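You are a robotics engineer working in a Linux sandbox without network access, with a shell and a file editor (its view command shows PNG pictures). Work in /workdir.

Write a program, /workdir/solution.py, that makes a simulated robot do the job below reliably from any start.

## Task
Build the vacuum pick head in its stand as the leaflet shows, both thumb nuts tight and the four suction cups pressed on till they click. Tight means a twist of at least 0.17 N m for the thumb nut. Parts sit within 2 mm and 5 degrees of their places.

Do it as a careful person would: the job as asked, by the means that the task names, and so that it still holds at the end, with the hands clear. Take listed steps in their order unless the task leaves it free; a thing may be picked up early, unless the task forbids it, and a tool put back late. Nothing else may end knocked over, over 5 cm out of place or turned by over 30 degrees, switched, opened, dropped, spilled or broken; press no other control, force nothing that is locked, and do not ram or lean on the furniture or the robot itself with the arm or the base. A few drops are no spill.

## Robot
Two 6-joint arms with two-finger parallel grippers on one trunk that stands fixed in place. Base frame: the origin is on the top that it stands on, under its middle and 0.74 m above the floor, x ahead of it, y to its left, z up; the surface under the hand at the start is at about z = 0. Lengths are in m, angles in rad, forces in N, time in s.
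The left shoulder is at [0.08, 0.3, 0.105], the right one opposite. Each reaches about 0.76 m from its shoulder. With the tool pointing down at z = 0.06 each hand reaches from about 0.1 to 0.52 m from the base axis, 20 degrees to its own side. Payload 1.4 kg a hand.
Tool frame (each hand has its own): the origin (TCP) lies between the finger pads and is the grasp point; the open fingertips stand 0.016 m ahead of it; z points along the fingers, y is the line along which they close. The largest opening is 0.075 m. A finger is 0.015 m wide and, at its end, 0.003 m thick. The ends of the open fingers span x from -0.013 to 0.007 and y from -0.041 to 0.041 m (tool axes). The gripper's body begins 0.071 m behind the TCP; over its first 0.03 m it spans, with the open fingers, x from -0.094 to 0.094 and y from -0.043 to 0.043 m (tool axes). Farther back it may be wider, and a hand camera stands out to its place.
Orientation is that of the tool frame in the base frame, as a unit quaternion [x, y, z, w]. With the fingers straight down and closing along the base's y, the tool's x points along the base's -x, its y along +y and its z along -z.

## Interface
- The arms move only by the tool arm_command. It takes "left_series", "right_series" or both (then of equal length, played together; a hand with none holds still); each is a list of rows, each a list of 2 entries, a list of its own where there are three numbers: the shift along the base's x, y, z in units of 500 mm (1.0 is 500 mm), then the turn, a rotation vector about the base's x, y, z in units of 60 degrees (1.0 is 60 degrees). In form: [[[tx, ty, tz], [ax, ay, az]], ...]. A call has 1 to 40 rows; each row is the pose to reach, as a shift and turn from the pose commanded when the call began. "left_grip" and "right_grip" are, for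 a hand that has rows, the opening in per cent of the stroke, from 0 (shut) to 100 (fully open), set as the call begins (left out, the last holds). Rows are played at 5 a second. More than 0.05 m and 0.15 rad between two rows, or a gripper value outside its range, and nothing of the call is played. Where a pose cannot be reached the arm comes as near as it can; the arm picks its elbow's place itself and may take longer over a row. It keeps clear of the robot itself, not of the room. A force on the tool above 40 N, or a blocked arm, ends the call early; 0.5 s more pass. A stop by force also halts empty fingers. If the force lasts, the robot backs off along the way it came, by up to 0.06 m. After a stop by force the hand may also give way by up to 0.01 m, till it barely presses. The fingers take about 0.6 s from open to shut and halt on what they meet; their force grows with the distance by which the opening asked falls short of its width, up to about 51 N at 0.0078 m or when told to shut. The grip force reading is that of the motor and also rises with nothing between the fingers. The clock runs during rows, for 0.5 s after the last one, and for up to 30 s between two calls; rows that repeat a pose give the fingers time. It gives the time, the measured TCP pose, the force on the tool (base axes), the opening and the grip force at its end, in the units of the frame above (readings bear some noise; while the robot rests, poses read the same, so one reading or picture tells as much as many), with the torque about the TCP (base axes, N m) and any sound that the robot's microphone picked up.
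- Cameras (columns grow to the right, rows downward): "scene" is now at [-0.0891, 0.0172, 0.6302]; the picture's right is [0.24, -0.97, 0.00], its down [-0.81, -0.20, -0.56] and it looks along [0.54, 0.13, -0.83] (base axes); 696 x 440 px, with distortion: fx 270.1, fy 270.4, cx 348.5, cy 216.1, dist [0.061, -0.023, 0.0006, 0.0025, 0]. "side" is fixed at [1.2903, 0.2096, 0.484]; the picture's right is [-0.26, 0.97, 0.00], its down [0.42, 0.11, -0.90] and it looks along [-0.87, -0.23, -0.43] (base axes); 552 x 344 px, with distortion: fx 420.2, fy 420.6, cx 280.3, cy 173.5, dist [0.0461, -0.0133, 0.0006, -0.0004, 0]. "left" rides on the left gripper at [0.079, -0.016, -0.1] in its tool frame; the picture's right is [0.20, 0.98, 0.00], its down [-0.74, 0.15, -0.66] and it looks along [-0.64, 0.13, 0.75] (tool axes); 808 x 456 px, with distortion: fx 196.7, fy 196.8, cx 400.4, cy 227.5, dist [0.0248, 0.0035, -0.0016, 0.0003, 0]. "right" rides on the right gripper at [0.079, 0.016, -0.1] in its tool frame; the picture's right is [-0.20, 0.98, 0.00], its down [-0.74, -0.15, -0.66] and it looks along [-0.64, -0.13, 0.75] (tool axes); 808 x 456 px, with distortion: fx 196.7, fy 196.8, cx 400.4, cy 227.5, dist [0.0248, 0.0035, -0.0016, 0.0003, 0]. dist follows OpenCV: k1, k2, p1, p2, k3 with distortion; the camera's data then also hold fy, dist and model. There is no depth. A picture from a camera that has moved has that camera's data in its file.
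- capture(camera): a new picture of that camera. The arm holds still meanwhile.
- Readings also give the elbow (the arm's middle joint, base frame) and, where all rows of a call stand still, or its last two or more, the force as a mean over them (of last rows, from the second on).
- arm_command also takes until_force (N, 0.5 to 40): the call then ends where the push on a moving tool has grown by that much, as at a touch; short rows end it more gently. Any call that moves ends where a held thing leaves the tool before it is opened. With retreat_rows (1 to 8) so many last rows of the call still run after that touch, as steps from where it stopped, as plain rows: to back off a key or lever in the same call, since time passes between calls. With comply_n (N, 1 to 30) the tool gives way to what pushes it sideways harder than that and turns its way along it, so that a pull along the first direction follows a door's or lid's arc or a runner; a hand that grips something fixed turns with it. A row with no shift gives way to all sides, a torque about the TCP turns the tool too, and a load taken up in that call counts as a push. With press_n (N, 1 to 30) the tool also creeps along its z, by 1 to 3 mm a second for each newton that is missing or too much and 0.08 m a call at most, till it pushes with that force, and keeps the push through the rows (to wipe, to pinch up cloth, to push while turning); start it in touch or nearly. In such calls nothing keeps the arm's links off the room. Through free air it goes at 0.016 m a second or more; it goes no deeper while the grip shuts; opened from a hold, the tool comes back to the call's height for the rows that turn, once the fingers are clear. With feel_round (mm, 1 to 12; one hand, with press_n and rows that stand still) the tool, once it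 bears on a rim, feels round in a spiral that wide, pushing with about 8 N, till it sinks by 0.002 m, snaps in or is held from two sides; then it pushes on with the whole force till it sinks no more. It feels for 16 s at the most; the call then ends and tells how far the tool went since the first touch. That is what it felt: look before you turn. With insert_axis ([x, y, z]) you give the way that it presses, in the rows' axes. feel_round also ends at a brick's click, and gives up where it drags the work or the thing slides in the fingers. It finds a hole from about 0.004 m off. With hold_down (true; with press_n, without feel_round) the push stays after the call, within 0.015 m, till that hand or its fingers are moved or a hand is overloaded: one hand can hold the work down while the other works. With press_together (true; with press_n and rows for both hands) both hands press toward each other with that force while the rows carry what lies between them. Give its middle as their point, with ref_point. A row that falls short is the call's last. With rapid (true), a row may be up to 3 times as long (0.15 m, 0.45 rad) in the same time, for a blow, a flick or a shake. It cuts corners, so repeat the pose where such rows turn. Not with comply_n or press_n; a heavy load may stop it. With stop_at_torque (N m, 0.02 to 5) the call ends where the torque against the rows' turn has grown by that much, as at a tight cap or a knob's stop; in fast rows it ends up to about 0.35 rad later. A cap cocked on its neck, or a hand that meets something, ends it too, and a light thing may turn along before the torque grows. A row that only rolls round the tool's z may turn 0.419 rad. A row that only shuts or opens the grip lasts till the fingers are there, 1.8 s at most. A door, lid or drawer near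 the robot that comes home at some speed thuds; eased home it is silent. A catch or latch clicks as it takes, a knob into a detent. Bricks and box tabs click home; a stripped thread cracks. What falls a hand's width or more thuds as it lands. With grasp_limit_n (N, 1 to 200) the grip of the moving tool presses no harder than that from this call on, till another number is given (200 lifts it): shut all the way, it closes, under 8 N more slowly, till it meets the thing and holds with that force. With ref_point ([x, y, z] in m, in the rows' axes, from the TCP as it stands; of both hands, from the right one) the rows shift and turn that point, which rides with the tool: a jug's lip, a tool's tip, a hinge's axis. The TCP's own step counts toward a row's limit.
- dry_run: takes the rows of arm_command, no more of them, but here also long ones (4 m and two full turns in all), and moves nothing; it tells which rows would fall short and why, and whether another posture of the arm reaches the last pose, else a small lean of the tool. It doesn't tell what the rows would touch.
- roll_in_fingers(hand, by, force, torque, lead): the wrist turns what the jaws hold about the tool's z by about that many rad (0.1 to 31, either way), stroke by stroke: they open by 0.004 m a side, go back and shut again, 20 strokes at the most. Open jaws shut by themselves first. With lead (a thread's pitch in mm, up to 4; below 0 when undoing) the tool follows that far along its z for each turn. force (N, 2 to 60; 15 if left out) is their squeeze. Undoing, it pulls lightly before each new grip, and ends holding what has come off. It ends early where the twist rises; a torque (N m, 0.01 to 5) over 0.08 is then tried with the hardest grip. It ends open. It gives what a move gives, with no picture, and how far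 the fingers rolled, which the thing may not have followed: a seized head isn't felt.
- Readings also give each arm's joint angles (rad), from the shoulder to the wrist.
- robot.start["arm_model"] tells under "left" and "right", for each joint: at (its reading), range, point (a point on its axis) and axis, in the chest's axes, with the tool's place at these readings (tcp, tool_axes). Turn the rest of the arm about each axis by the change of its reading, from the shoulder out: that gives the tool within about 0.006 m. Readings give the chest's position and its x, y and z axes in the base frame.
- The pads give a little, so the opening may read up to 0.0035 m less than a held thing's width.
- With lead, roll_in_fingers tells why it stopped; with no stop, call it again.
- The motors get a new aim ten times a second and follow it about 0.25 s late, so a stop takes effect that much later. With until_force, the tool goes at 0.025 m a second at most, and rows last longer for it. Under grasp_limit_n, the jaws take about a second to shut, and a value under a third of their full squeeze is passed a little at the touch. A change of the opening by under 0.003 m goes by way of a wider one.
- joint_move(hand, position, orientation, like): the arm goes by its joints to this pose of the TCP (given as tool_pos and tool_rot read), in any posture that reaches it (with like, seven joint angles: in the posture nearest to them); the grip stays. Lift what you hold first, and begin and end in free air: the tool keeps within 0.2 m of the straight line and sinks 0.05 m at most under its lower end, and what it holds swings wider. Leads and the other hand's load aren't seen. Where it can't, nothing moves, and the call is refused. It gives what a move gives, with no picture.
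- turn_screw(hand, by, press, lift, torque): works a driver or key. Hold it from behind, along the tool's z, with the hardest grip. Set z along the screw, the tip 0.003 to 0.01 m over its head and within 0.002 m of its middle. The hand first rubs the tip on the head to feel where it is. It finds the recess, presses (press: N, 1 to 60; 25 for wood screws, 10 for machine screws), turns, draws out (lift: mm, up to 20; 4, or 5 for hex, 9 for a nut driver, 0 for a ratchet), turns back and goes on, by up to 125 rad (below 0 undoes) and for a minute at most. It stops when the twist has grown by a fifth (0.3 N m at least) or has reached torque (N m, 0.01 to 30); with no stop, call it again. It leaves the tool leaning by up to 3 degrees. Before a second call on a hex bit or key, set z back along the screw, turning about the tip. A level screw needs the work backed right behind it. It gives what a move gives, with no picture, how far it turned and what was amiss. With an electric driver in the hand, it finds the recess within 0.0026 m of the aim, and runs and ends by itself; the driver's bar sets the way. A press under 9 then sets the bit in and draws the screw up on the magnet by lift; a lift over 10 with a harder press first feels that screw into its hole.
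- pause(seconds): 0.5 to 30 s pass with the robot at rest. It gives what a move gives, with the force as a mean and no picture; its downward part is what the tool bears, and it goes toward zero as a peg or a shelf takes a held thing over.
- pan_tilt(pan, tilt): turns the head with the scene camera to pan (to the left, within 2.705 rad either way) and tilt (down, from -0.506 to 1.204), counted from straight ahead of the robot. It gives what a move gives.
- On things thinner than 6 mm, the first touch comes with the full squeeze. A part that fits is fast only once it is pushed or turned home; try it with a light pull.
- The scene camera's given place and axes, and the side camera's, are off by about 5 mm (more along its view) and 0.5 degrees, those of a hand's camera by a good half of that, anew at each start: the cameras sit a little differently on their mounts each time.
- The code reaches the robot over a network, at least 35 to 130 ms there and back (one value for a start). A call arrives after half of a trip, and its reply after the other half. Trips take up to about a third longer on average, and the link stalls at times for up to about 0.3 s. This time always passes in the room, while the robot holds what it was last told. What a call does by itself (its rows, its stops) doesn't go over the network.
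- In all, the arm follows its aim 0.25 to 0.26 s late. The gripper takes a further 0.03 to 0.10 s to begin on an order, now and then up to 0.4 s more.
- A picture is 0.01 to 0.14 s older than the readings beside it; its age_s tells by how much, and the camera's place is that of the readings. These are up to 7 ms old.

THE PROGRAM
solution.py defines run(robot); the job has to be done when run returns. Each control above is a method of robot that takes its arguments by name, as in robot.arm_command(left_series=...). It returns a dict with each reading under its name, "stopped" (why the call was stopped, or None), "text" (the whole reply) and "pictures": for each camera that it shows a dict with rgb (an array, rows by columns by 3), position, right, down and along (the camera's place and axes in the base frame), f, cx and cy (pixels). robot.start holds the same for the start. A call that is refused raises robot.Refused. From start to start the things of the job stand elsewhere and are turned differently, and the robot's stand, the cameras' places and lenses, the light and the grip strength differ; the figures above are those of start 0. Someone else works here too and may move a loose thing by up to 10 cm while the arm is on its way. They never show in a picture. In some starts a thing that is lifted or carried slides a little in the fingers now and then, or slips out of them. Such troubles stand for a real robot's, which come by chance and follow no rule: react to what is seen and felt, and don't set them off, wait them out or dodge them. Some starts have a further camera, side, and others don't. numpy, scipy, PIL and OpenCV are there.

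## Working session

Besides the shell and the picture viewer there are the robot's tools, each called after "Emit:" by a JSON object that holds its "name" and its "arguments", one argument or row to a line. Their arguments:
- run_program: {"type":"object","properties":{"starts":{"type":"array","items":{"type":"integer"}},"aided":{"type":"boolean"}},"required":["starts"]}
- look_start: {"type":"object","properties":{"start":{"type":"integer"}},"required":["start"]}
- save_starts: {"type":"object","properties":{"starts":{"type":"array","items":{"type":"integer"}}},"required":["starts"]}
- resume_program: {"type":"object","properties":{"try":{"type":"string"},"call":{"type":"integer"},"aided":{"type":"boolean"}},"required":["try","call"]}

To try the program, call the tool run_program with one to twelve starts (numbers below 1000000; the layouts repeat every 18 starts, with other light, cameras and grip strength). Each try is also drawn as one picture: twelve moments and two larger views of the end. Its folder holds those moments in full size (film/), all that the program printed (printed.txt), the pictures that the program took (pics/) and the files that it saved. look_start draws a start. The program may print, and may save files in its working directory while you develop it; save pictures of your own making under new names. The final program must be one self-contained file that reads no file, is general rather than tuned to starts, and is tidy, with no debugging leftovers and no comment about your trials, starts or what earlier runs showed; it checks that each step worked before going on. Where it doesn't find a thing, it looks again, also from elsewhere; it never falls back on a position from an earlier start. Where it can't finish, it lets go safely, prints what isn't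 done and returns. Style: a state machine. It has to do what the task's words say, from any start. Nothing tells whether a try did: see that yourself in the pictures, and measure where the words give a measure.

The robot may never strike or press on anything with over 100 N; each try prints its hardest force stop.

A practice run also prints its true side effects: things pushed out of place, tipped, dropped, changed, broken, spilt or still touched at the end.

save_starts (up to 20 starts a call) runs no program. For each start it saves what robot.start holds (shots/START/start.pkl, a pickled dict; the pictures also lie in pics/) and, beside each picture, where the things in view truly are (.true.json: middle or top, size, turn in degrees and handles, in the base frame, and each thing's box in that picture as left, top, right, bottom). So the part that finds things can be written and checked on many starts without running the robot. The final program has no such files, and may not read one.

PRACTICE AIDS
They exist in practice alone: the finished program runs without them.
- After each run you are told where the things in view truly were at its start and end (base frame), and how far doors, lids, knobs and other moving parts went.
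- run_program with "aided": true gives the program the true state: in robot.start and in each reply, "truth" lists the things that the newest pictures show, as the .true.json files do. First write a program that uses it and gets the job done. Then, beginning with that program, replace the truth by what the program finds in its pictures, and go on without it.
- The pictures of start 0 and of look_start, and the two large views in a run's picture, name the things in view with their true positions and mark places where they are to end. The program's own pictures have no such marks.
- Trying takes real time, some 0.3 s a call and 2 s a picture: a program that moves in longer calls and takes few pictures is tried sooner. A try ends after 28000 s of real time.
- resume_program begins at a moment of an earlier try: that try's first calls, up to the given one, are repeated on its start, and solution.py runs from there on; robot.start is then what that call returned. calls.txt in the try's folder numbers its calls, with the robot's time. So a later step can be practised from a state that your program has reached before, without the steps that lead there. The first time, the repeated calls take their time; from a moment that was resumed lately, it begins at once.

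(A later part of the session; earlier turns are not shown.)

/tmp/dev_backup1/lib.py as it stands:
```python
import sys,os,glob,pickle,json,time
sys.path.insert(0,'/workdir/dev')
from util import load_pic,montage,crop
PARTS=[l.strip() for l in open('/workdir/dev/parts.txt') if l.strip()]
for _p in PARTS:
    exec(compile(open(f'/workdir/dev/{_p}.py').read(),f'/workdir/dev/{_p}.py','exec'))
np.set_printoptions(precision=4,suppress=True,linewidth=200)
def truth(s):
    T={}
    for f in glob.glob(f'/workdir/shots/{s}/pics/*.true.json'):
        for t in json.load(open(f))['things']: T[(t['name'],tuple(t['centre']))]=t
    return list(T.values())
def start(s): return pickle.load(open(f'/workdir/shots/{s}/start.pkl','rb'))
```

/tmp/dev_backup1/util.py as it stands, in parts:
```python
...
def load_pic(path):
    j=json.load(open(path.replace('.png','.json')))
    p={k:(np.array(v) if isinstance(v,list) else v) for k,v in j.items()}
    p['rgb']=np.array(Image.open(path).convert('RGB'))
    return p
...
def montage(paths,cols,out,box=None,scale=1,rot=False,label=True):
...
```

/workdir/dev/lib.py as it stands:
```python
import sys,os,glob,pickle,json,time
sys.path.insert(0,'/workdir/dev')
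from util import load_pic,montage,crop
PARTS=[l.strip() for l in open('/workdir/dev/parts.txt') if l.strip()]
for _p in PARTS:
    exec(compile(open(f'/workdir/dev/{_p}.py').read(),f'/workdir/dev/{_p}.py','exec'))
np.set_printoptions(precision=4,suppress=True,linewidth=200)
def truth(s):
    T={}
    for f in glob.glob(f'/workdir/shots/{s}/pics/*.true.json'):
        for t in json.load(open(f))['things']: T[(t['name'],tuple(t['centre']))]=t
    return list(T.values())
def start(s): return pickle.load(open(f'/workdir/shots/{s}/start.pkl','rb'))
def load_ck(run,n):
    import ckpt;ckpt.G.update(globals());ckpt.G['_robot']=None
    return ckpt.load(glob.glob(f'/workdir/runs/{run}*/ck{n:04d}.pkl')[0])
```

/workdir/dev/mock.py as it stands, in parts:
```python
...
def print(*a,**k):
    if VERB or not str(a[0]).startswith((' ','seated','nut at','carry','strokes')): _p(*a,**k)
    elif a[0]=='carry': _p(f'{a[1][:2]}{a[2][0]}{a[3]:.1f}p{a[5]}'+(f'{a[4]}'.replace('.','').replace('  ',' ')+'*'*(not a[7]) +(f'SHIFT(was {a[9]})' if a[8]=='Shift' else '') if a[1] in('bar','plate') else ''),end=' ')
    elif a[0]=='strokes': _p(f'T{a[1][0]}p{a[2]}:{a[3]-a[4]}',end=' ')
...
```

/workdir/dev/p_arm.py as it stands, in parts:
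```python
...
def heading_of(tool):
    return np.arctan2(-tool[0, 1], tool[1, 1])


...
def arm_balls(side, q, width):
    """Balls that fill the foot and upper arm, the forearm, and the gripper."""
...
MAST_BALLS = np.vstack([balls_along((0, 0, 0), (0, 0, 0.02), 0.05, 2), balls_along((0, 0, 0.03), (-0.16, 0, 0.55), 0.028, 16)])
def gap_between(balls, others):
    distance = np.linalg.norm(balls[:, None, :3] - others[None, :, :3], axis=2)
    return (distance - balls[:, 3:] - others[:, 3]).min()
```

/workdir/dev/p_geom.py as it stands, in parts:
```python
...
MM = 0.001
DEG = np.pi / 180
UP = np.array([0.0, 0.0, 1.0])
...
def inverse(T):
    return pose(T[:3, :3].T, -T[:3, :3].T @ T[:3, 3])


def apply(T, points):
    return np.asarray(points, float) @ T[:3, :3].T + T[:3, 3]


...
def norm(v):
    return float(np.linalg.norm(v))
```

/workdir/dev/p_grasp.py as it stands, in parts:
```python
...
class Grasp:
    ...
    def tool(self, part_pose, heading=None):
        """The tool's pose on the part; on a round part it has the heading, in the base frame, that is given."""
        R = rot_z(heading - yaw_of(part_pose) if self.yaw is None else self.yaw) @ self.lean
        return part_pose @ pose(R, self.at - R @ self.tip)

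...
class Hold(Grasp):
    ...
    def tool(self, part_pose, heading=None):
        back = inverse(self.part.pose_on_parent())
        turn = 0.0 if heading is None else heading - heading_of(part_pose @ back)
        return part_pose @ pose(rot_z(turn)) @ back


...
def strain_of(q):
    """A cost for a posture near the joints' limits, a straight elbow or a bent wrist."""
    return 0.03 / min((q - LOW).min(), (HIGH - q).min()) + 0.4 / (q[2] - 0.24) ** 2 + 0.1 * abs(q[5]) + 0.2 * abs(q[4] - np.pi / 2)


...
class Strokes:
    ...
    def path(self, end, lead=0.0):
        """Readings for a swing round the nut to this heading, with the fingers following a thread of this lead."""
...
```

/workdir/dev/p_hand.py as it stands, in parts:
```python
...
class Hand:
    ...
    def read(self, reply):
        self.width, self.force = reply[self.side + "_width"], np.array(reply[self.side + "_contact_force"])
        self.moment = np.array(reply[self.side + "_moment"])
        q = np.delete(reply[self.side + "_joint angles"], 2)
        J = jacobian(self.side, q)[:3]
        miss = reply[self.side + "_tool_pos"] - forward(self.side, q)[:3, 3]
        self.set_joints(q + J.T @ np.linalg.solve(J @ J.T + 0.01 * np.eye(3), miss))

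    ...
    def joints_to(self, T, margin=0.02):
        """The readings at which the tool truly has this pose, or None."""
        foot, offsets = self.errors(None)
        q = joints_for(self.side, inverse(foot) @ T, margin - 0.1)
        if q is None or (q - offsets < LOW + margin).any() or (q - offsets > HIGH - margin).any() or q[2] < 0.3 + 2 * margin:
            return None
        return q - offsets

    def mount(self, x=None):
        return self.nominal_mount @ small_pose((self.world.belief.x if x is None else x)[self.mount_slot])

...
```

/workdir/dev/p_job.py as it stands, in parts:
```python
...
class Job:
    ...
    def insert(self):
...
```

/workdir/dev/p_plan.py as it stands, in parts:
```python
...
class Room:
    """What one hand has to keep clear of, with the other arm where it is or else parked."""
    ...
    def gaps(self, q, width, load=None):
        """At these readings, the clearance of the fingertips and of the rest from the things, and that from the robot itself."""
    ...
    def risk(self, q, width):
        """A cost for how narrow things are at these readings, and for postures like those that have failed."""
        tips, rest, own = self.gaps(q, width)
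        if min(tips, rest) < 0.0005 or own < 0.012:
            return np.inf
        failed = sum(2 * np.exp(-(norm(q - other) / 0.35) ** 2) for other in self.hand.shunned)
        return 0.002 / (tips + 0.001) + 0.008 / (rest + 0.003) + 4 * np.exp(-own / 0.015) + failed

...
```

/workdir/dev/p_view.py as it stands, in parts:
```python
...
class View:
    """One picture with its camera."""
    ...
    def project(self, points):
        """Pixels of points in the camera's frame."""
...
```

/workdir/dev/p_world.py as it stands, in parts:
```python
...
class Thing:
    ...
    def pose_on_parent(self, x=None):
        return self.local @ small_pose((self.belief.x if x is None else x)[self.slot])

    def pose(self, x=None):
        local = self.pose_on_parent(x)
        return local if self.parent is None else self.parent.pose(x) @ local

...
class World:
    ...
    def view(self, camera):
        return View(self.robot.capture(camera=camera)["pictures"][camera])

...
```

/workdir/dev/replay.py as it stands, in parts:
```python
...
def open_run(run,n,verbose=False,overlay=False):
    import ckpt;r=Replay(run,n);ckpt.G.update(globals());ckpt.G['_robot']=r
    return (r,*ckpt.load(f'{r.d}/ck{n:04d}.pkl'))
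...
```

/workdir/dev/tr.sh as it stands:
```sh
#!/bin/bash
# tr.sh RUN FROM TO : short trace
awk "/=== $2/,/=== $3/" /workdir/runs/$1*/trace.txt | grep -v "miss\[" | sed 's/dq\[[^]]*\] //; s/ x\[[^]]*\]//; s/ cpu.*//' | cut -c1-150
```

```bash
cd /workdir/runs; grep carry 024_start16/trace.txt; /workdir/dev/tr.sh 024_start16 'take' 'release' | grep -v "^  #[0-9]* t[0-9]* . n[0-9]* " | grep -v nudge | awk '/push/{printf "%s ",$0; next} {print}' | sed 's/  */ /g' | head -70
```

```text
carry bar left 14.66 [92.  0.  8.] 62 2.4 True Shift 24.8
carry bar left 13.14 [30.  4.  5.] 65 4.0 False Carry 13.1
=== take #27 t155 real838
 #29 LOOK l True sup0.83 z1.4 jump[0.6 0.4 -0.1][-0.0 0.1 0.1] ba0.9 ba0.9
 sees bar s0.89 at[776.8 18.3 34.0] up[0.0 0.0] yaw177.0 true[776 12 45] yaw176.0 tilt0 err[0.8 6.3 0.0]
 #31 LOOK l True sup0.87 z2.6 jump[-0.3 0.6 -3.3][0.1 0.5 -0.0] ba0.8 ba0.9
 held bar s0.93 at[760.4 24.3 57.8] up[2.0 -0.7] yaw176.9 true[761 18 69] yaw176.0 tilt2 err[-0.2 6.2 -0.2]
=== bring #31 t166 real861
 #33 LOOK l True sup0.89 z1.9 jump[1.1 -0.6 0.6][-0.1 -0.1 -0.1] st0.9 ba0.9
 held bar s0.93 at[470.5 107.5 74.9] up[-0.0 -0.1] yaw-179.3 true[470 104 86] yaw-180.0 tilt0 err[0.5 3.5 -0.1]
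 #35 LOOK l True sup0.86 z3.5 jump[0.2 0.4 0.5][-0.1 0.1 -0.1] st0.9 ba0.9
 held bar s0.88 at[468.2 109.3 58.1] up[0.8 -0.0] yaw-179.3 true[468 105 69] yaw-180.0 tilt1 err[0.4 4.2 0.1]
=== insert #35 t183 real892
 #37 LOOK l True sup0.83 z2.4 jump[0.9 -0.3 0.6][0.0 -0.2 -0.1] st0.8 ba0.9
 held bar s0.89 at[468.8 109.8 56.4] up[0.7 -0.6] yaw-179.5 true[468 105 68] yaw180.0 tilt1 err[1.0 4.7 -0.6]
 #42 LOOK l True sup0.86 z2.6 jump[0.0 -0.3 0.3][-0.1 -0.0 -0.1] st0.9 ba0.8
 held bar s0.84 at[469.6 108.6 57.8] up[0.4 0.2] yaw-179.4 true[469 104 69] yaw180.0 tilt0 err[0.7 4.7 -0.2]
 #47 LOOK l True sup0.88 z1.3 jump[0.5 -0.2 0.7][-0.1 -0.1 0.0] st0.9 ba0.9
 held bar s0.89 at[471.3 109.3 59.4] up[0.2 -0.1] yaw-179.5 true[471 104 71] yaw-180.0 tilt0 err[0.3 5.3 -0.6]
 #52 LOOK l True sup0.88 z1.8 jump[0.2 -0.2 0.5][-0.1 -0.1 0.0] st0.9 ba0.9
 held bar s0.93 at[470.6 109.5 57.9] up[0.6 0.4] yaw-179.3 true[470 105 69] yaw-180.0 tilt0 err[0.7 4.6 -0.1]
 push 0 0.0 [8.9 9.9] push 0 0.0 [5.2 5.9] push 0 0.0 [5.4 4.1] push 2 0.0 [4.3 2.5] push 2 0.0 [3.8 2.2] push 4 0.0 [1. 0.3] #59 LOOK l True sup0.85 z3.7 jump[1.3 -1.1 1.9][-0.1 -0.4 -0.2] st0.9 ba0.9
 held bar s0.88 at[472.0 109.2 48.6] up[-1.7 0.2] yaw-179.1 true[471 105 60] yaw-180.0 tilt2 err[0.7 4.2 -0.4]
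 depth [6.3 1. ]
 #61 LOOK l True sup0.86 z2.7 jump[0.3 -0.3 -0.4][-0.3 0.2 -0.1] st0.8 ba0.8
 held bar s0.85 at[469.5 109.7 57.3] up[0.5 -0.8] yaw-179.8 true[468 105 68] yaw180.0 tilt1 err[1.6 4.6 0.3]
 #63 LOOK l True sup0.84 z2.8 jump[0.5 0.5 0.1][-0.0 -0.0 -0.0] st0.8 ba0.8
 held bar s0.83 at[473.8 108.2 65.7] up[-0.4 0.4] yaw-179.5 true[472 104 76] yaw-180.0 tilt1 err[1.7 4.3 0.7]
 #68 LOOK l True sup0.86 z2.6 jump[-0.3 0.4 -0.1][0.1 0.1 -0.0] st0.9 ba0.8
 held bar s0.81 at[471.4 110.8 58.1] up[0.9 -0.6] yaw-179.2 true[471 106 69] yaw-180.0 tilt1 err[0.6 4.7 0.1]
 #73 LOOK l True sup0.84 z2.0 jump[0.5 -0.1 0.6][-0.0 -0.1 -0.0] st0.9 ba0.8
 held bar s0.81 at[471.7 109.4 59.6] up[0.8 -0.2] yaw-179.4 true[471 105 70] yaw-180.0 tilt1 err[0.9 4.4 0.6]
 #78 LOOK l True sup0.85 z2.8 jump[0.6 -0.5 0.3][-0.2 -0.0 -0.0] st0.8 ba0.8
 held bar s0.84 at[471.1 108.6 59.1] up[1.1 0.1] yaw-179.5 true[470 104 70] yaw180.0 tilt1 err[1.3 4.7 0.1]
 push 0 0.0 [8.9 9.3] push 0 0.0 [7.4 6. ] push 0 0.0 [7.9 5.8] push 2 0.0 [6.2 4.7] push 2 0.0 [6. 4.6] push 4 0.0 [-0.8 -1.3] push 2 0.0 [-0.2 -1.3] #90 LOOK l True sup0.88 z2.1 jump[1.2 0.1 1.3][-0.2 -0.2 -0.0] st0.9 ba0.9
 held bar s0.95 at[471.6 110.1 45.9] up[-0.6 0.3] yaw-179.1 true[470 105 57] yaw180.0 tilt0 err[1.5 5.2 -0.1]
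 depth [ 1.8 -0. ]
=== release #90 t318 real1587
```

```bash
cd /workdir/runs; for s in 6 11; do grep carry 024_start$s/trace.txt | head -3; /workdir/dev/tr.sh 024_start$s 'take' 'release' | awk '/=== release/{exit} {print}' | grep -v "^  #[0-9]* t[0-9]* . n[0-9]* " | grep -v "nudge\|LOOK . True" | awk '/push/{printf "%s ",$0; next} {print}' | sed 's/  */ /g' | head -40; done
```

```text
carry bar right 8.74 [-48.   0.   8.] 65 4.3 True Carry 8.7
carry bar right 9.59 [-48.   0.   5.] 65 3.8 True Carry 9.6
carry stem left 2.44 [ 0.  0. 15.] 45 0.9 True Carry 2.4
=== take #21 t79 real248
 sees bar s0.99 at[785.4 -77.7 34.0] up[0.0 0.0] yaw7.4 true[786 -73 45] yaw-171.0 tilt0 err[-0.6 -4.7 0.0]
 held bar s0.94 at[767.8 -83.9 56.9] up[2.9 1.0] yaw6.5 true[769 -79 67] yaw-172.0 tilt3 err[-0.7 -4.7 0.8]
=== bring #25 t85 real267
 held bar s0.97 at[517.2 52.1 64.7] up[0.7 1.3] yaw0.3 true[519 57 74] yaw-178.0 tilt1 err[-1.6 -4.6 1.7]
 held bar s0.97 at[516.4 54.4 58.1] up[0.5 0.3] yaw0.1 true[519 57 69] yaw-179.0 tilt1 err[-2.5 -2.6 0.1]
=== insert #29 t101 real420
 held bar s1.00 at[516.6 55.2 58.3] up[0.4 -0.4] yaw-0.3 true[519 57 69] yaw-179.0 tilt0 err[-2.3 -1.9 0.3]
 push 0 0.0 [8.9 8.4] push 0 0.0 [6.3 7.1] push 0 0.0 [6. 7.8] push 2 0.0 [5.1 6.6] push 2 0.0 [4.8 6.2] push 4 0.0 [3.4 4.4] push 4 0.0 [1.9 3.5] push 4 0.0 [1.4 2.9] held bar s1.00 at[519.0 52.9 48.1] up[-1.4 0.0] yaw-1.1 true[521 55 59] yaw-180.0 tilt2 err[-2.3 -2.1 0.1]
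 depth [0.9 5.3]
 held bar s0.94 at[516.5 55.0 53.9] up[0.7 0.7] yaw-0.6 true[519 56 65] yaw-179.0 tilt1 err[-2.3 -0.9 -0.1]
 held bar s0.96 at[516.7 56.1 55.0] up[0.8 0.4] yaw-0.4 true[520 57 66] yaw-179.0 tilt1 err[-3.1 -0.9 -0.0]
 held bar s1.00 at[518.2 55.4 57.9] up[0.5 0.1] yaw-0.8 true[521 57 69] yaw-180.0 tilt1 err[-2.7 -1.6 -0.1]
 held bar s0.97 at[516.8 56.2 57.4] up[1.2 0.1] yaw-0.4 true[520 57 69] yaw-179.0 tilt1 err[-3.0 -0.7 -0.6]
 held bar s0.97 at[518.2 56.2 59.7] up[0.7 -0.3] yaw-0.7 true[521 57 71] yaw-179.0 tilt0 err[-2.7 -0.8 -0.3]
 push 0 0.0 [9.4 8.5] push 0 0.0 [6.6 7.6] push 0 0.0 [5.9 7.3] push 2 0.0 [5. 6.1] push 2 0.0 [4.8 5.9] push 4 0.0 [3.6 4.6] push 4 0.0 [3. 4.1] push 4 0.0015 [-0.3 0.4] push 2 0.0 [-0.7 0.3] held bar s1.00 at[517.6 54.4 44.6] up[0.3 -0.2] yaw-1.3 true[520 55 56] yaw-180.0 tilt0 err[-2.4 -0.6 -0.4]
 depth [ 0.1 -0.9]
carry bar left 12.08 [92.  0.  8.] 62 2.4 False Shift 13.8
carry bar left 11.4 [20. -4.  5.] 56 3.6 False Carry 11.4
carry stem left 2.18 [ 0.  0. 15.] 35 0.7 True Carry 2.2
=== take #31 t166 real846
 sees bar s0.90 at[735.1 15.5 34.0] up[0.0 0.0] yaw143.5 true[740 23 45] yaw144.0 tilt0 err[-4.9 -7.5 0.0]
 held bar s0.83 at[730.8 19.9 73.1] up[-1.0 1.7] yaw143.5 true[734 26 83] yaw144.0 tilt2 err[-3.4 -5.8 1.1]
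=== bring #35 t177 real867
 held bar s0.85 at[462.2 97.4 69.5] up[-0.1 0.4] yaw179.6 true[466 102 81] yaw180.0 tilt0 err[-3.8 -4.5 -0.5]
 held bar s0.86 at[463.9 103.2 59.3] up[0.6 -0.8] yaw179.7 true[467 107 70] yaw180.0 tilt1 err[-3.0 -3.9 0.3]
=== insert #39 t191 real891
 held bar s0.93 at[465.0 102.1 58.0] up[0.4 -0.3] yaw179.9 true[468 106 69] yaw-180.0 tilt1 err[-2.9 -4.0 0.0]
 held bar s0.91 at[465.1 101.6 56.8] up[0.5 -0.0] yaw179.8 true[468 106 68] yaw180.0 tilt1 err[-2.8 -4.4 -0.2]
 held bar s0.91 at[464.5 101.4 56.3] up[0.7 0.5] yaw179.9 true[467 106 67] yaw-180.0 tilt1 err[-2.4 -4.6 0.3]
 held bar s0.88 at[466.6 100.5 58.6] up[0.2 0.4] yaw179.6 true[469 105 70] yaw180.0 tilt0 err[-2.4 -4.4 -0.4]
 push 0 0.0 [6.6 6.7] push 0 0.0 [5.4 3.9] push 0 0.0 [5.1 3.7] push 2 0.0 [4.3 1.9] push 2 0.0 [3.1 0.9] push 2 0.0 [2.4 0. ] held bar s0.84 at[468.0 101.4 48.1] up[-1.4 0.5] yaw-179.9 true[470 105 59] yaw-180.0 tilt2 err[-2.2 -3.5 0.1]
 depth [5.4 0.9]
 held bar s0.83 at[465.0 102.9 57.9] up[0.3 -0.5] yaw179.9 true[468 106 69] yaw-180.0 tilt1 err[-3.0 -3.2 -0.1]
 held bar s0.82 at[465.7 101.6 58.6] up[0.1 -0.0] yaw179.7 true[469 105 69] yaw180.0 tilt0 err[-3.3 -3.4 0.6]
 held bar s0.85 at[466.1 101.5 59.3] up[0.0 0.1] yaw179.8 true[469 105 70] yaw180.0 tilt0 err[-2.9 -3.5 0.3]
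 push 0 0.0 [8.2 8.4] push 0 0.0 [4.2 3.6] push 0 0.0 [-0.7 -0.9] push 0 0.0 [-0.9 -1.3] push 2 0.0 [-1.1 -1.5] held bar s0.74 at[467.3 102.1 45.7] up[-0.0 -0.2] yaw-179.9 true[470 105 56] yaw-180.0 tilt1 err[-2.7 -2.9 0.7]
 depth [0.8 0.7]
```

```bash
cd /workdir/runs; for s in 15 11 9; do echo "#### $s"; awk '/^carry/{printf "\n%s %s p%s: ", $2,$3,$(NF-4)} /=== insert/{n=0} /nudge/{n++} /^   push/{if(n){printf "(%dn) ",n;n=0}; gsub(/[\[\]]/,"");printf "%s%s:%s%s ", $2, ($3>0?"s":""), $4, ($5!=""?"/"$5:"")} /^  depth/{printf "=>%s | ", $0} /^seated/{printf "%s", $0}' 024_start$s/trace.txt | sed 's/  */ /g'; echo; done
```

```text
#### 15

bar left p50: 
bar left p53: (1n) 0:10.6/10.7 0:7.6/7.8 0:4.6/5.4 0:3.4/4. 0:2.8/3.9 2:2.6/3.8 4:1.4/2.5 => depth [1.2 3.5] | seated bar [ 0.506 -0.303 0.819 -2.364 -7.212 -0.427]
stem left p20: (13n) 0:12.1 0:7.7 0:2.9 0:-1.5 0:-2. 2:-2.6 => depth [0.1] | seated stem [ 0.068 0.127 -0.148 3.473 -8.212 0.043]
stem left p35: (6n) 0:13.8 0:11.2 0:10.9 2:8.3 2:1.8 2:-1.2 2:-1.6 => depth [-0.6] | seated stem [-0.016 -0.294 -0.207 1.152 -6.226 0.001]
stem left p35: (1n) 0:13.9 0:10.1 0:6. 0:1.7 0:-0.4 0:-0.7 2:-0.9 => depth [0.] | seated stem [ 0.031 0.131 0.029 -2.722 -8.518 0.007]
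stem left p30: (2n) 0:12. 0:8.7 0:5.7 0:2.4 0:-0.5 0:-0.9 2:-1.4 => depth [-0.3] | seated stem [ 0.48 -0.37 -0.307 1.129 -3.385 -0.01 ]
plate left p35: (1n) 0:40.1/39.9 0:35.8/35.6 0:31.1/30.8 0:25.1/24.9 0:20.8/20.5 0:17./16.7 0:13.8/13.7 0:9.7/9.6 0:6.7/6.4 0:1.2/1. 0:0.1/0.3 2:-0.2/0. => depth [1. 1.3] | seated plate [ 0.401 -0.395 1.069 5.309 -1.165 -2.225]
nut left p10: (2n) 0:4.7 0:1. 0:0.6 2:0.5 => depth [1.4] | seated nut [-0.275 0.54 1.018 7.6 4.107 0.003]
nut left p30: (1n) 0:4.4 0:0.4 0:0.3 2:-0.3 => depth [0.7] | seated nut [-0.212 -0.231 0.707 -7.997 9.675 -0.205]
nut left p20: (1n) 0:8.3 0:7.9 2:7.8 4:7.6 4s:7.9 4s:7.9 4s:8. 4s:7.9 => depth [8.4] | (5n) 0:8.6 2:7.5 2:7.5 4:7.3 4s:7.7 4s:7.7 4s:7.6 4s:7.7 => depth [8.8] | (6n) 0:8.6 0:8.1 2:8.1 4:7.9 4s:8.3 4s:8.3 4s:8.3 4s:8.2 => depth [8.7] | (1n) 0:7.1 0:1.9 0:1.2 2:0.9 => depth [1.6] | seated nut [-0.095 0.444 0.983 0.255 2.479 0.001]
cup left p15: (1n) 0:9.6 0:8. 0:4.2 0:0.6 => depth [1.1] | seated cup [-0.501 0.121 1.107 20.589 17.391 -0. ]
cup left p15: (4n) 0:10. 0:6.6 0:2.8 0:1.7 0:0. => depth [0.8] | seated cup [-0.689 0.086 1.189 6.869 21.845 -0.012]
cup left p15: (1n) 0:9.5 0:3.4 0:0.1 => depth [0.6] | seated cup [-0.377 -0.039 0.963 10.458 13.856 -0.01 ]
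cup left p10: (3n) 0:9.2 0:6.1 0:2.2 0:1.3 2:0.1 => depth [0.5] | seated cup [ 0.553 -0.013 0.757 4.087 21.075 -0.002]
#### 11

bar left p62: 
bar left p56: (12n) 0:6.6/6.7 0:5.4/3.9 0:5.1/3.7 2:4.3/1.9 2:3.1/0.9 2:2.4/0. => depth [5.4 0.9] | (2n) 0:8.2/8.4 0:4.2/3.6 0:-0.7/-0.9 0:-0.9/-1.3 2:-1.1/-1.5 => depth [0.8 0.7] | seated bar [-0.647 -0.245 -0.059 5.881 -1.476 0.744]
stem left p35: (1n) 0:15.2 0:12.6 0:12. 2:2.1 2:-0.7 2:-1.2 => depth [0.1] | seated stem [ 0.002 -0.027 -0.085 4.15 9.338 0.002]
stem left p35: (5n) 0:11. 0:6.6 0:2.5 0:-0.6 0:-2. 0:-2. 2:-2.5 => depth [-0.2] | seated stem [-0.29 0.218 -0.364 0.899 2.386 0.054]
stem left p30: (3n) 0:12.8 0:8.5 0:4.9 0:0.6 0:-0.9 0:-1. 2:-1.4 => depth [0.1] | seated stem [-0.22 0.066 0.072 0.966 7.918 0.052]
stem left p15: (2n) 0:13.8 0:11.5 0:10.7 2:10.3 4:9.9 4s:10.9 4s:11. 4s:11. 4s:11. => depth [11.9] | (5n) 0:12.2 0:11.3 2:10.2 2:10.1 4:9.8 4s:10.9 4s:10.9 4s:11. 4s:11. => depth [11.8] | (5n) 0:13.3 0:12.2 0:11.3 2:11.1 4:10.8 4s:11.4 4s:11.4 4s:11.3 4s:11.5 => depth [11.9] | (3n) 0:12.5 0:6.9 0:7.4 2:6.5 4:6. 4s:6.7 4s:6.8 4s:6.6 4s:6.5 => depth [7.1] | (6n) 0:12.5 0:10.6 0:7. 0:6.7 2:5.6 2:5.3 4:5. 4s:5.6 4s:5.2 4s:-2. 2:-2.5 => depth [-0.9] | seated stem [-0.382 -0.213 0.39 0.4 3.349 -0.004]
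plate left p50: (9n) 0:42.6/42.4 0:38.8/38.6 0:36.5/36.3 0:32.6/32.7 0:31.3/30.7 0:30.9/29.8 2:21.7/22.8 2:15.1/16.1 2:10.5/10.8 2:4.6/5.1 2:-0.1/0.5 2:-0.5/-0.4 => depth [1.3 1.1] | seated plate [-0.076 -0.588 1.061 -6.034 0.086 1.933]
nut left p10: (2n) 0:2.3 0:2.1 2:0.9 2:0.8 => depth [1.8] | seated nut [ 0.393 -0.02 1.629 -7.605 -2.908 0.009]
nut left p40: 
nut left p40: (6n) 0:4.5 0:1.6 0:0.2 0:0.1 2:-0.4 => depth [1.2] | seated nut [ 0.079 0.021 0.791 1.725 12.557 -0.01 ]
#### 9

bar left p10: 
bar left p10: (9n) 0:8.9/8.6 0:5.2/5.8 0:1.9/2.6 0:1.8/2.2 2:1./1.3 => depth [1. 0.4] | seated bar [ 0.049 0.375 0.67 14.677 -0.059 -0.078]
stem right p25: 
stem right p25: (5n) 0:13. 0:8.5 0:6.3 0:4.4 0:2.3 0:0.7 0:-0.7 0:-0.8 2:-1.1 => depth [-0.3] | 
```

```bash
cd /workdir/runs; /workdir/dev/tr.sh 024_start11 'take #182' 'choose #293' | grep "held\|sees\|depth\|===" | sed 's/  */ /g' | head -60;  /workdir/dev/tr.sh 024_start11 'approach #450' 'survey' | cut -c1-400; grep -A3 'approach #450' 024_start11/trace.txt | cut -c1-600
```

```text
=== take #182 t589 real1982
 sees stem s0.73 at[55.8 -82.7 20.0] up[0.0 0.0] yaw174.5 true[59 -81 36] yaw175.0 tilt0 err[-3.2 -1.7 -0.5]
 held stem s0.86 at[54.4 -83.3 53.4] up[0.3 -0.7] yaw174.5 true[59 -81 69] yaw175.0 tilt1 err[-4.5 -2.5 -0.1]
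=== bring #186 t598 real1997
 held stem s0.69 at[417.1 104.3 97.6] up[0.2 -0.2] yaw-83.1 true[422 107 113] yaw-83.0 tilt0 err[-4.8 -2.8 0.1]
 held stem s0.69 at[414.8 101.3 87.9] up[0.5 0.3] yaw-84.1 true[420 104 103] yaw-84.0 tilt0 err[-5.1 -2.7 0.4]
=== insert #190 t613 real2018
 held stem s0.82 at[418.6 101.7 83.0] up[2.8 -2.3] yaw-84.3 true[422 104 101] yaw-84.0 tilt1 err[-2.6 -2.9 -2.5]
 held stem s0.79 at[416.2 101.9 84.5] up[1.7 -1.8] yaw-84.0 true[419 105 102] yaw-83.0 tilt2 err[-2.3 -3.6 -2.1]
 held stem s0.78 at[415.1 101.6 79.3] up[0.0 -0.3] yaw-84.2 true[418 105 97] yaw-83.0 tilt5 err[-2.9 -3.4 -2.2]
 depth [11.9]
 held stem s0.75 at[416.2 100.6 90.0] up[-0.3 0.3] yaw-83.9 true[419 105 107] yaw-83.0 tilt5 err[-2.9 -4.3 -1.5]
 held stem s0.73 at[416.7 101.7 88.9] up[-0.2 -0.1] yaw-83.8 true[419 106 107] yaw-82.0 tilt5 err[-2.3 -4.3 -2.6]
 held stem s0.73 at[416.2 102.0 84.4] up[0.5 -0.6] yaw-84.7 true[419 106 102] yaw-83.0 tilt4 err[-2.7 -4.2 -2.1]
 held stem s0.79 at[415.0 101.5 79.3] up[-0.1 0.0] yaw-84.1 true[417 106 97] yaw-82.0 tilt5 err[-2.1 -4.5 -2.2]
 depth [11.8]
 held stem s0.75 at[414.6 101.3 86.0] up[0.2 -0.2] yaw-84.2 true[417 106 103] yaw-82.0 tilt5 err[-2.3 -4.7 -1.5]
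 held stem s0.77 at[416.5 101.9 86.2] up[-0.2 -0.4] yaw-84.1 true[419 106 104] yaw-82.0 tilt5 err[-2.6 -4.2 -2.3]
 held stem s0.78 at[416.4 101.3 85.4] up[-0.1 -0.3] yaw-84.7 true[419 106 103] yaw-83.0 tilt5 err[-2.6 -4.8 -2.1]
 held stem s0.77 at[415.0 101.4 79.4] up[-0.0 -0.1] yaw-84.1 true[418 106 97] yaw-82.0 tilt5 err[-3.0 -4.7 -2.1]
 depth [11.9]
 held stem s0.77 at[414.7 101.1 87.7] up[-0.1 0.0] yaw-84.1 true[417 106 105] yaw-82.0 tilt5 err[-2.3 -4.9 -1.8]
=== recover #244 t754 real2233
 held stem s0.74 at[413.9 101.2 117.6] up[0.2 0.0] yaw-84.2 true[417 106 135] yaw-82.0 tilt5 err[-3.0 -4.8 -1.9]
=== bring #246 t759 real2241
 held stem s0.72 at[416.8 99.7 91.3] up[-5.1 -0.2] yaw-113.1 true[418 107 113] yaw-112.0 tilt5 err[-2.6 -7.4 -6.2]
 held stem s0.69 at[417.6 102.6 86.6] up[0.2 0.2] yaw-113.4 true[420 110 108] yaw-112.0 tilt6 err[-2.4 -7.4 -5.9]
=== insert #250 t770 real2259
 held stem s0.67 at[418.7 101.4 86.7] up[0.2 0.6] yaw-113.4 true[421 109 109] yaw-112.0 tilt6 err[-2.3 -7.4 -6.8]
 held stem s0.66 at[417.5 101.6 85.0] up[0.8 0.3] yaw-112.9 true[420 109 107] yaw-111.0 tilt7 err[-2.3 -7.3 -6.5]
 held stem s0.71 at[416.0 101.4 74.7] up[0.1 -0.3] yaw-113.4 true[418 108 97] yaw-112.0 tilt6 err[-2.0 -6.7 -6.8]
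 depth [7.1]
 held stem s0.66 at[417.7 100.2 90.1] up[-3.4 1.5] yaw-112.4 true[419 108 113] yaw-112.0 tilt6 err[-2.3 -7.4 -7.5]
 held stem s0.65 at[416.8 102.6 84.6] up[-2.0 0.3] yaw-112.5 true[419 109 107] yaw-112.0 tilt6 err[-2.7 -6.3 -6.9]
 held stem s0.67 at[417.1 102.3 85.2] up[-1.7 0.2] yaw-112.4 true[419 109 108] yaw-112.0 tilt7 err[-2.4 -6.7 -7.3]
 held stem s0.65 at[417.8 101.5 84.3] up[-1.5 0.2] yaw-111.7 true[420 108 107] yaw-111.0 tilt7 err[-2.6 -6.4 -7.2]
 held stem s0.66 at[421.7 100.7 66.8] up[0.1 -0.7] yaw-113.0 true[425 107 87] yaw-112.0 tilt7 err[-3.3 -6.5 -4.7]
 depth [-0.9]
=== release #288 t865 real2399
 sees stem s0.88 at[418.3 101.5 68.1] up[-0.3 0.3] yaw179.8 true[423 105 83] yaw-111.0 tilt0 err[-4.8 -3.4 0.6]
 sees stem s0.83 at[418.4 101.5 68.0] up[-0.3 0.2] yaw179.8 true[423 105 83] yaw-111.0 tilt0 err[-4.7 -3.5 0.5]
=== choose #293 t876 real2414
=== approach #450 t1355 real3208
  #451 t1369 l n22 p[103.5 72.9 83.9] lag[-2 -10 11 -15 3 -16] F[2 -3 3] w36.1
  #452 LOOK l True sup0.89 z4.5 jump[-1.3 -0.3 -0.4][-0.2 0.2 -0.1] cu1.0 nu0.9
      sees nut s0.91 at[105.1 67.3 0.0] up[0.0 0.0] yaw-0.1 true[110 71 8] yaw-122.0 tilt0 err[-4.9 -3.7 0.0]
  #453 arm_command !! None ["left hand out of reach, approached as far as the arm can: row 4 (row 4: the arm would meet the robot's body; short by 0.0
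approach: the arm can't get there
=== recover #453 t1374 real3227
=== withdraw #454 t1375 real3229
  #455 t1377 l n1 p[103.2 72.3 46.2] lag[-1 -0 -1 8 -1 -0] F[1 -1 -0] w36.1
  #456 t1379 l n3 p[103.2 72.3 46.2] lag[-1 -0 -1 8 -1 -0] F[0 0 -0] w36.1 {'grasp_limit_n': 200}
  #457 t1382 l n8 p[103.9 71.7 85.8] lag[0 -9 -18 22 -5 -3] F[-1 0 -3] w36.1
=== survey #457 t1382 real3236
=== approach #450 t1355 real3208
  #451 t1369 l n22 p[103.5 72.9 83.9] dq[917 -1057 1202 -688 80 -310] lag[-2 -10 11 -15 3 -16] F[2 -3 3] w36.1
  #452 LOOK l True sup0.89 z4.5 jump[-1.3 -0.3 -0.4][-0.2 0.2 -0.1] cu1.0 nu0.9 cpu1.4
      sees nut s0.91 at[105.1 67.3 0.0] up[0.0 0.0] yaw-0.1 x[-11.2 -5.5 0.0 0.0 0.0 -1.7] true[110 71 8] yaw-122.0 tilt0 err[-4.9 -3.7 0.0]
```

```bash
cd /workdir/runs/024_start11; ls ov01[89]* ov02[45]* | tr '\n' ' '; python3 -c "
import sys;sys.path.insert(0,'/workdir/dev')
from util import montage
import glob
f=sorted(glob.glob('ov01[89]*'))[2:]+sorted(glob.glob('ov024*'))[1:3]
print(f)
montage(f[:8],4,'/tmp/a.png',box=(380,150,680,480),scale=1.5)"
```

```text
ov0180.jpg ov0182.jpg ov0184.jpg ov0186.jpg ov0188.jpg ov0190.jpg ov0192.jpg ov0194.jpg ov0242.jpg ov0244.jpg ov0246.jpg ov0248.jpg ov0250.jpg ov0252.jpg ov0255.jpg ['ov0184.jpg', 'ov0186.jpg', 'ov0188.jpg', 'ov0190.jpg', 'ov0192.jpg', 'ov0194.jpg', 'ov0244.jpg', 'ov0246.jpg']
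```

View /tmp/a.png

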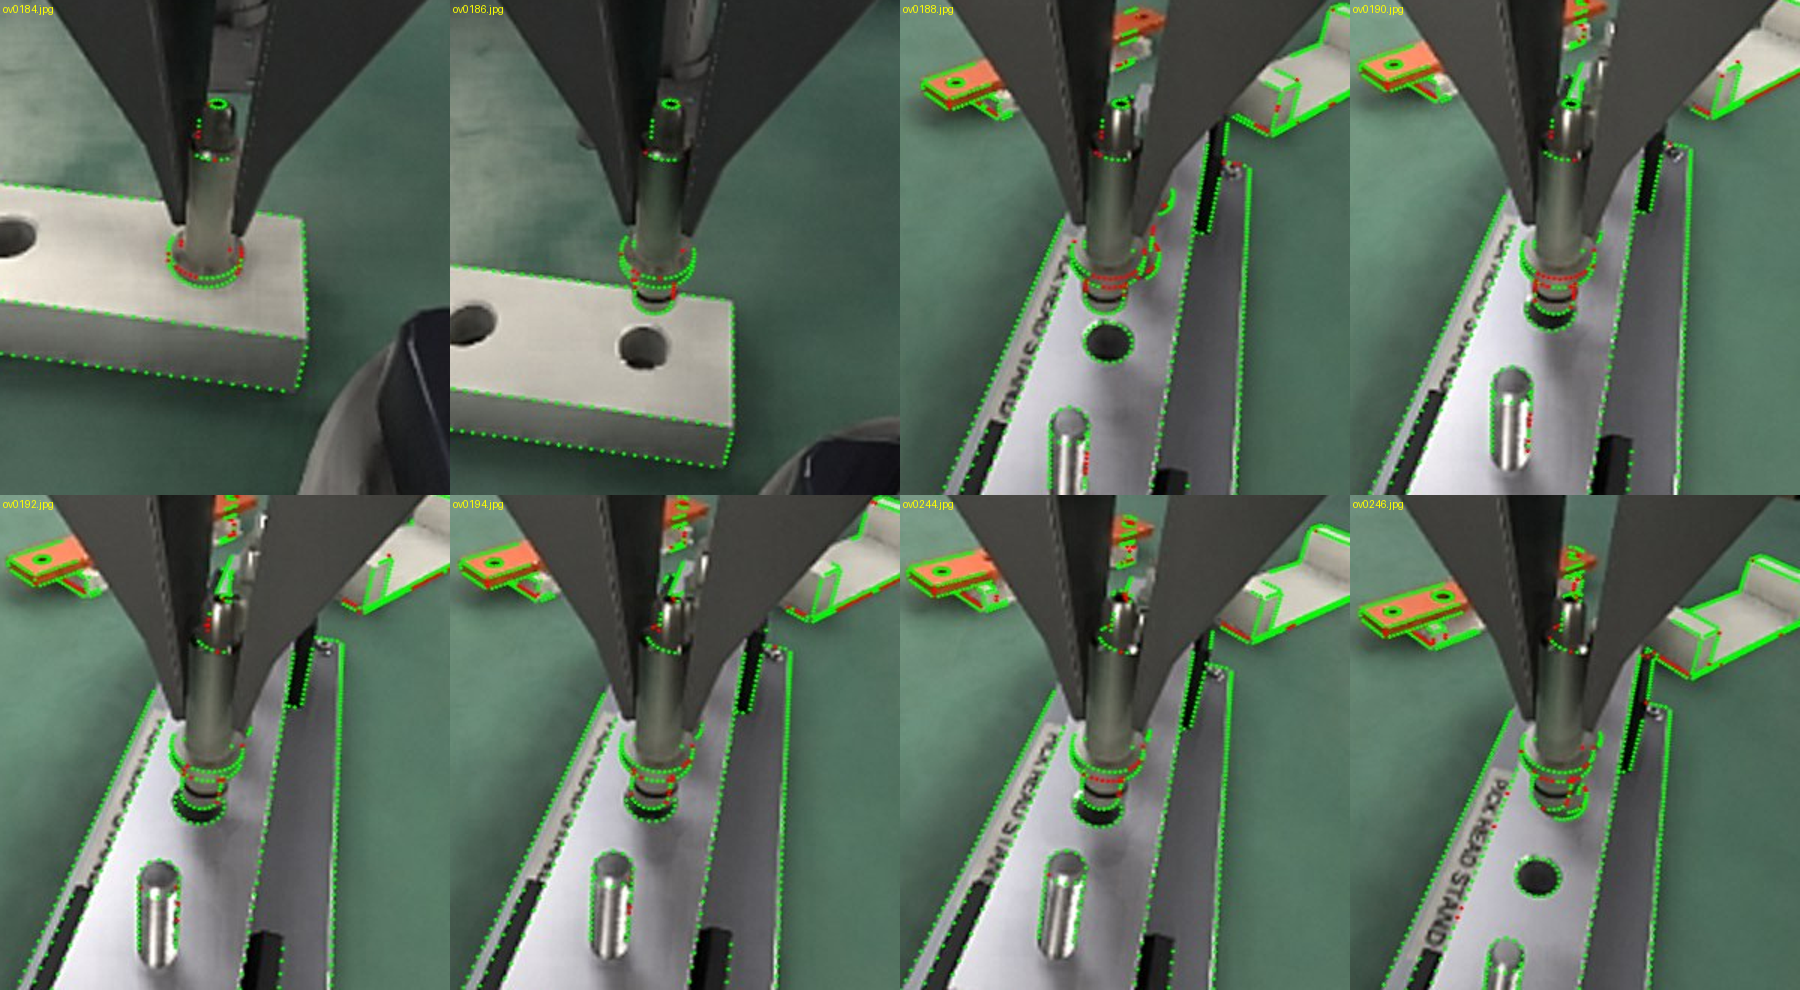

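```bash
cd /workdir/dev; cat > t_oring.py <<'EOF'
exec(open('/workdir/dev/replay.py').read().split("if __name__")[0])
ims=[]
for run,n in (('024_start11',186),('024_start11',118),('024_start15',58),('024_start15',137),('024_start11',90),('024_start15',177)):
    r,job,state=open_run(run,n);h=job.hand;view=View(load_pic(r.pic[n]));T=inverse(h.mount())@job.part.pose_on_parent()
    c=view.project(apply(T,[(0,0,0.010)]))[0];x0,y0=int(c[0]-22),int(c[1]-45);k=7
    im=cv2.resize(view.rgb[y0:y0+95,x0:x0+44],None,fx=k,fy=k,interpolation=cv2.INTER_CUBIC).clip(0,255).astype(np.uint8)
    eye=inverse(T)[:3,3];out=np.r_[eye[:2]/norm(eye[:2]),0]
    for z,rad in ((-14,5),(-12,5),(-10,5),(-8,5),(-6,5),(0,9),(3,9),(35,6),(45,0)):
        uv=view.project(apply(T,[(rad*out+z*UP)*MM]))[0];p=((uv-(x0,y0)+.5)*k).astype(int);cv2.circle(im,tuple(p.tolist()),2,(255,0,0) if z!=-10 else (0,255,0),-1)
    ims.append(im[::-1,::-1].copy())
montage(ims,6,'/tmp/a.png')
r,job,state=open_run('024_start11',453);h=job.hand
print([l[3]['text'][:700] for l in r.L if l[0]==453][0].split('\n')[0:3])
print([x for x in [l[3]['text'] for l in r.L if l[0]==453][0].split('\n') if 'reach' in x])
print(h.q,h.pose()[:3,3],heading_of(h.pose())/DEG,job.carry.grasp.pitch/DEG)
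up,fo,gr=arm_balls('left',h.q,.036)
print('gap',gap_between(gr,MAST_BALLS),gap_between(fo,MAST_BALLS),gap_between(gr,up));d=np.linalg.norm(gr[:,None,:3]-MAST_BALLS[None,:,:3],axis=2)-gr[:,3:]-MAST_BALLS[:,3];i,j=np.unravel_index(d.argmin(),d.shape);print(gr[i],MAST_BALLS[j])
EOF
python3 t_oring.py
```

```text
['time: 1373.9', 'left_tool_pos: [0.1101, 0.0709, 0.052]', 'left_tool_rot: [0.541, 0.764, -0.178, 0.302]']
["left hand out of reach, approached as far as the arm can: row 4 (row 4: the arm would meet the robot's body; short by 0.004 m and 0.0 rad)"]
[ 1.4728 -0.6072  2.6522  0.4065  1.7801  0.166 ] [0.1029 0.0741 0.0451] -69.06897063777221 40.0
gap 0.061332531210648716 0.1204326807916963 0.04093293343334927
[0.0967 0.0541 0.0414 0.0015] [0.   0.   0.02 0.05]
```

View /tmp/a.png

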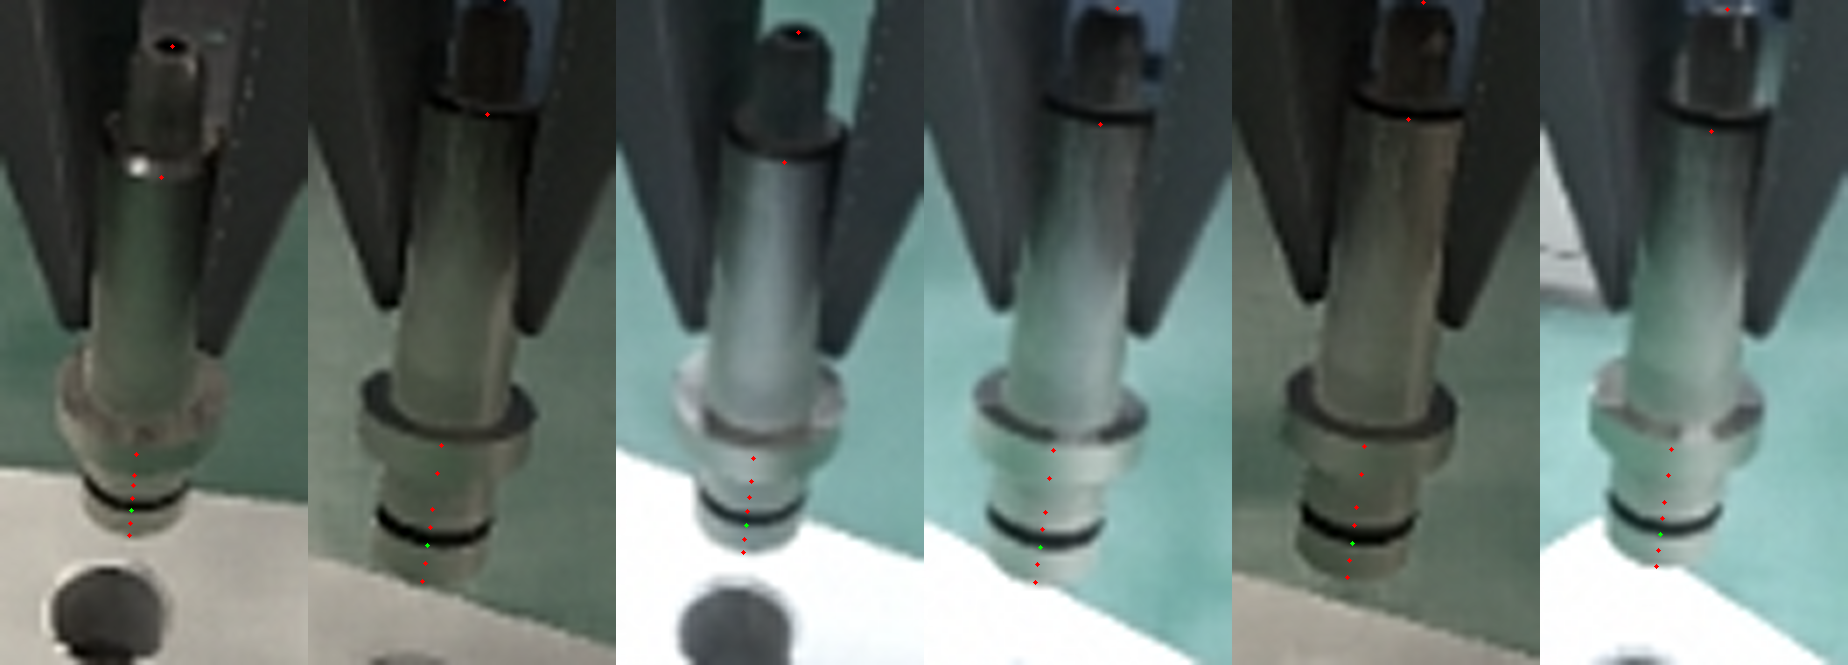

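```bash
cd /workdir/dev; cat > t_a.py <<'EOF'
exec(open('/workdir/dev/replay.py').read().split("if __name__")[0])
r,job,state=open_run('024_start11',453);h=job.hand
up,fo,gr=arm_balls('left',h.q,.036)
d=np.linalg.norm(gr[:,None,:3]-up[None,:,:3],axis=2)-gr[:,3:]-up[:,3]
for j in range(len(up)): i=d[:,j].argmin();print(j,up[j],i,gr[i],round(d[i,j],3))
r,job,state=open_run('024_start11',599);h=job.hand;s=job.strokes;room=Room(h,but=[job.part],parked=True)
for a in range(-77,40,10):
    q=h.joints_to(s.tool(a*DEG),0);print(a,q.round(2),(room.gaps(q,.034)*1e3).round(1),round(strain_of(q),2),round(room.risk(q,.034),2))
EOF
python3 t_a.py; grep -l "robot's body\|would meet" ../runs/*/trace.txt ../runs/*/printed.txt 2>/dev/null
```

```text
0 [0.06  0.3   0.02  0.045] 58 [0.0462 0.1889 0.0761 0.016 ] 0.064
1 [0.06  0.3   0.055 0.045] 58 [0.0462 0.1889 0.0761 0.016 ] 0.053
2 [0.06  0.3   0.09  0.045] 58 [0.0462 0.1889 0.0761 0.016 ] 0.052
3 [0.062  0.2801 0.105  0.04  ] 58 [0.0462 0.1889 0.0761 0.016 ] 0.041
4 [0.0595 0.3051 0.1411 0.04  ] 58 [0.0462 0.1889 0.0761 0.016 ] 0.078
5 [0.057  0.3301 0.1773 0.04  ] 58 [0.0462 0.1889 0.0761 0.016 ] 0.118
6 [0.0546 0.3551 0.2134 0.04  ] 52 [0.0758 0.1385 0.2088 0.036 ] 0.142
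7 [0.0521 0.38   0.2495 0.04  ] 52 [0.0758 0.1385 0.2088 0.036 ] 0.17
8 [0.0497 0.405  0.2857 0.04  ] 52 [0.0758 0.1385 0.2088 0.036 ] 0.203
9 [0.0472 0.43   0.3218 0.04  ] 52 [0.0758 0.1385 0.2088 0.036 ] 0.238
-77 [ 0.26  0.84  0.77  1.14  1.01 -1.01] [  9.1  15.7 200. ] 1.69 0.63
-67 [ 0.28  0.72  1.    0.93  1.09 -0.8 ] [  8.9  11.6 213.3] 0.93 0.75
-57 [ 0.3   0.64  1.14  0.77  1.19 -0.61] [  6.4   8.9 221.9] 0.67 0.95
-47 [ 0.32  0.59  1.24  0.67  1.3  -0.44] [  5.9   7.9 227.4] 0.53 1.03
-37 [ 0.35  0.56  1.3   0.6   1.42 -0.27] [  7.7   8.3 230.6] 0.45 0.94
-27 [ 0.38  0.54  1.33  0.56  1.55 -0.11] [  9.   10.4 232. ] 0.38 0.8
-17 [0.41 0.54 1.33 0.57 1.68 0.04] [  9.1  13.2 232. ] 0.4 0.69
-7 [0.44 0.56 1.3  0.6  1.81 0.2 ] [  9.2   5.4 230.4] 0.46 1.15
3 [0.47 0.59 1.23 0.67 1.93 0.37] [  9.2  14.1 227.1] 0.55 0.66
13 [0.49 0.64 1.14 0.78 2.05 0.54] [  9.1  15.5 221.6] 0.69 0.63
23 [0.51 0.72 0.99 0.93 2.14 0.73] [  9.   11.5 213. ] 0.95 0.75
33 [0.53 0.84 0.77 1.15 2.22 0.94] [  8.8   8.8 199.6] 1.74 0.88
../runs/007_start9/trace.txt
../runs/014_start9/trace.txt
../runs/019_start9/trace.txt
../runs/024_start11/trace.txt
```

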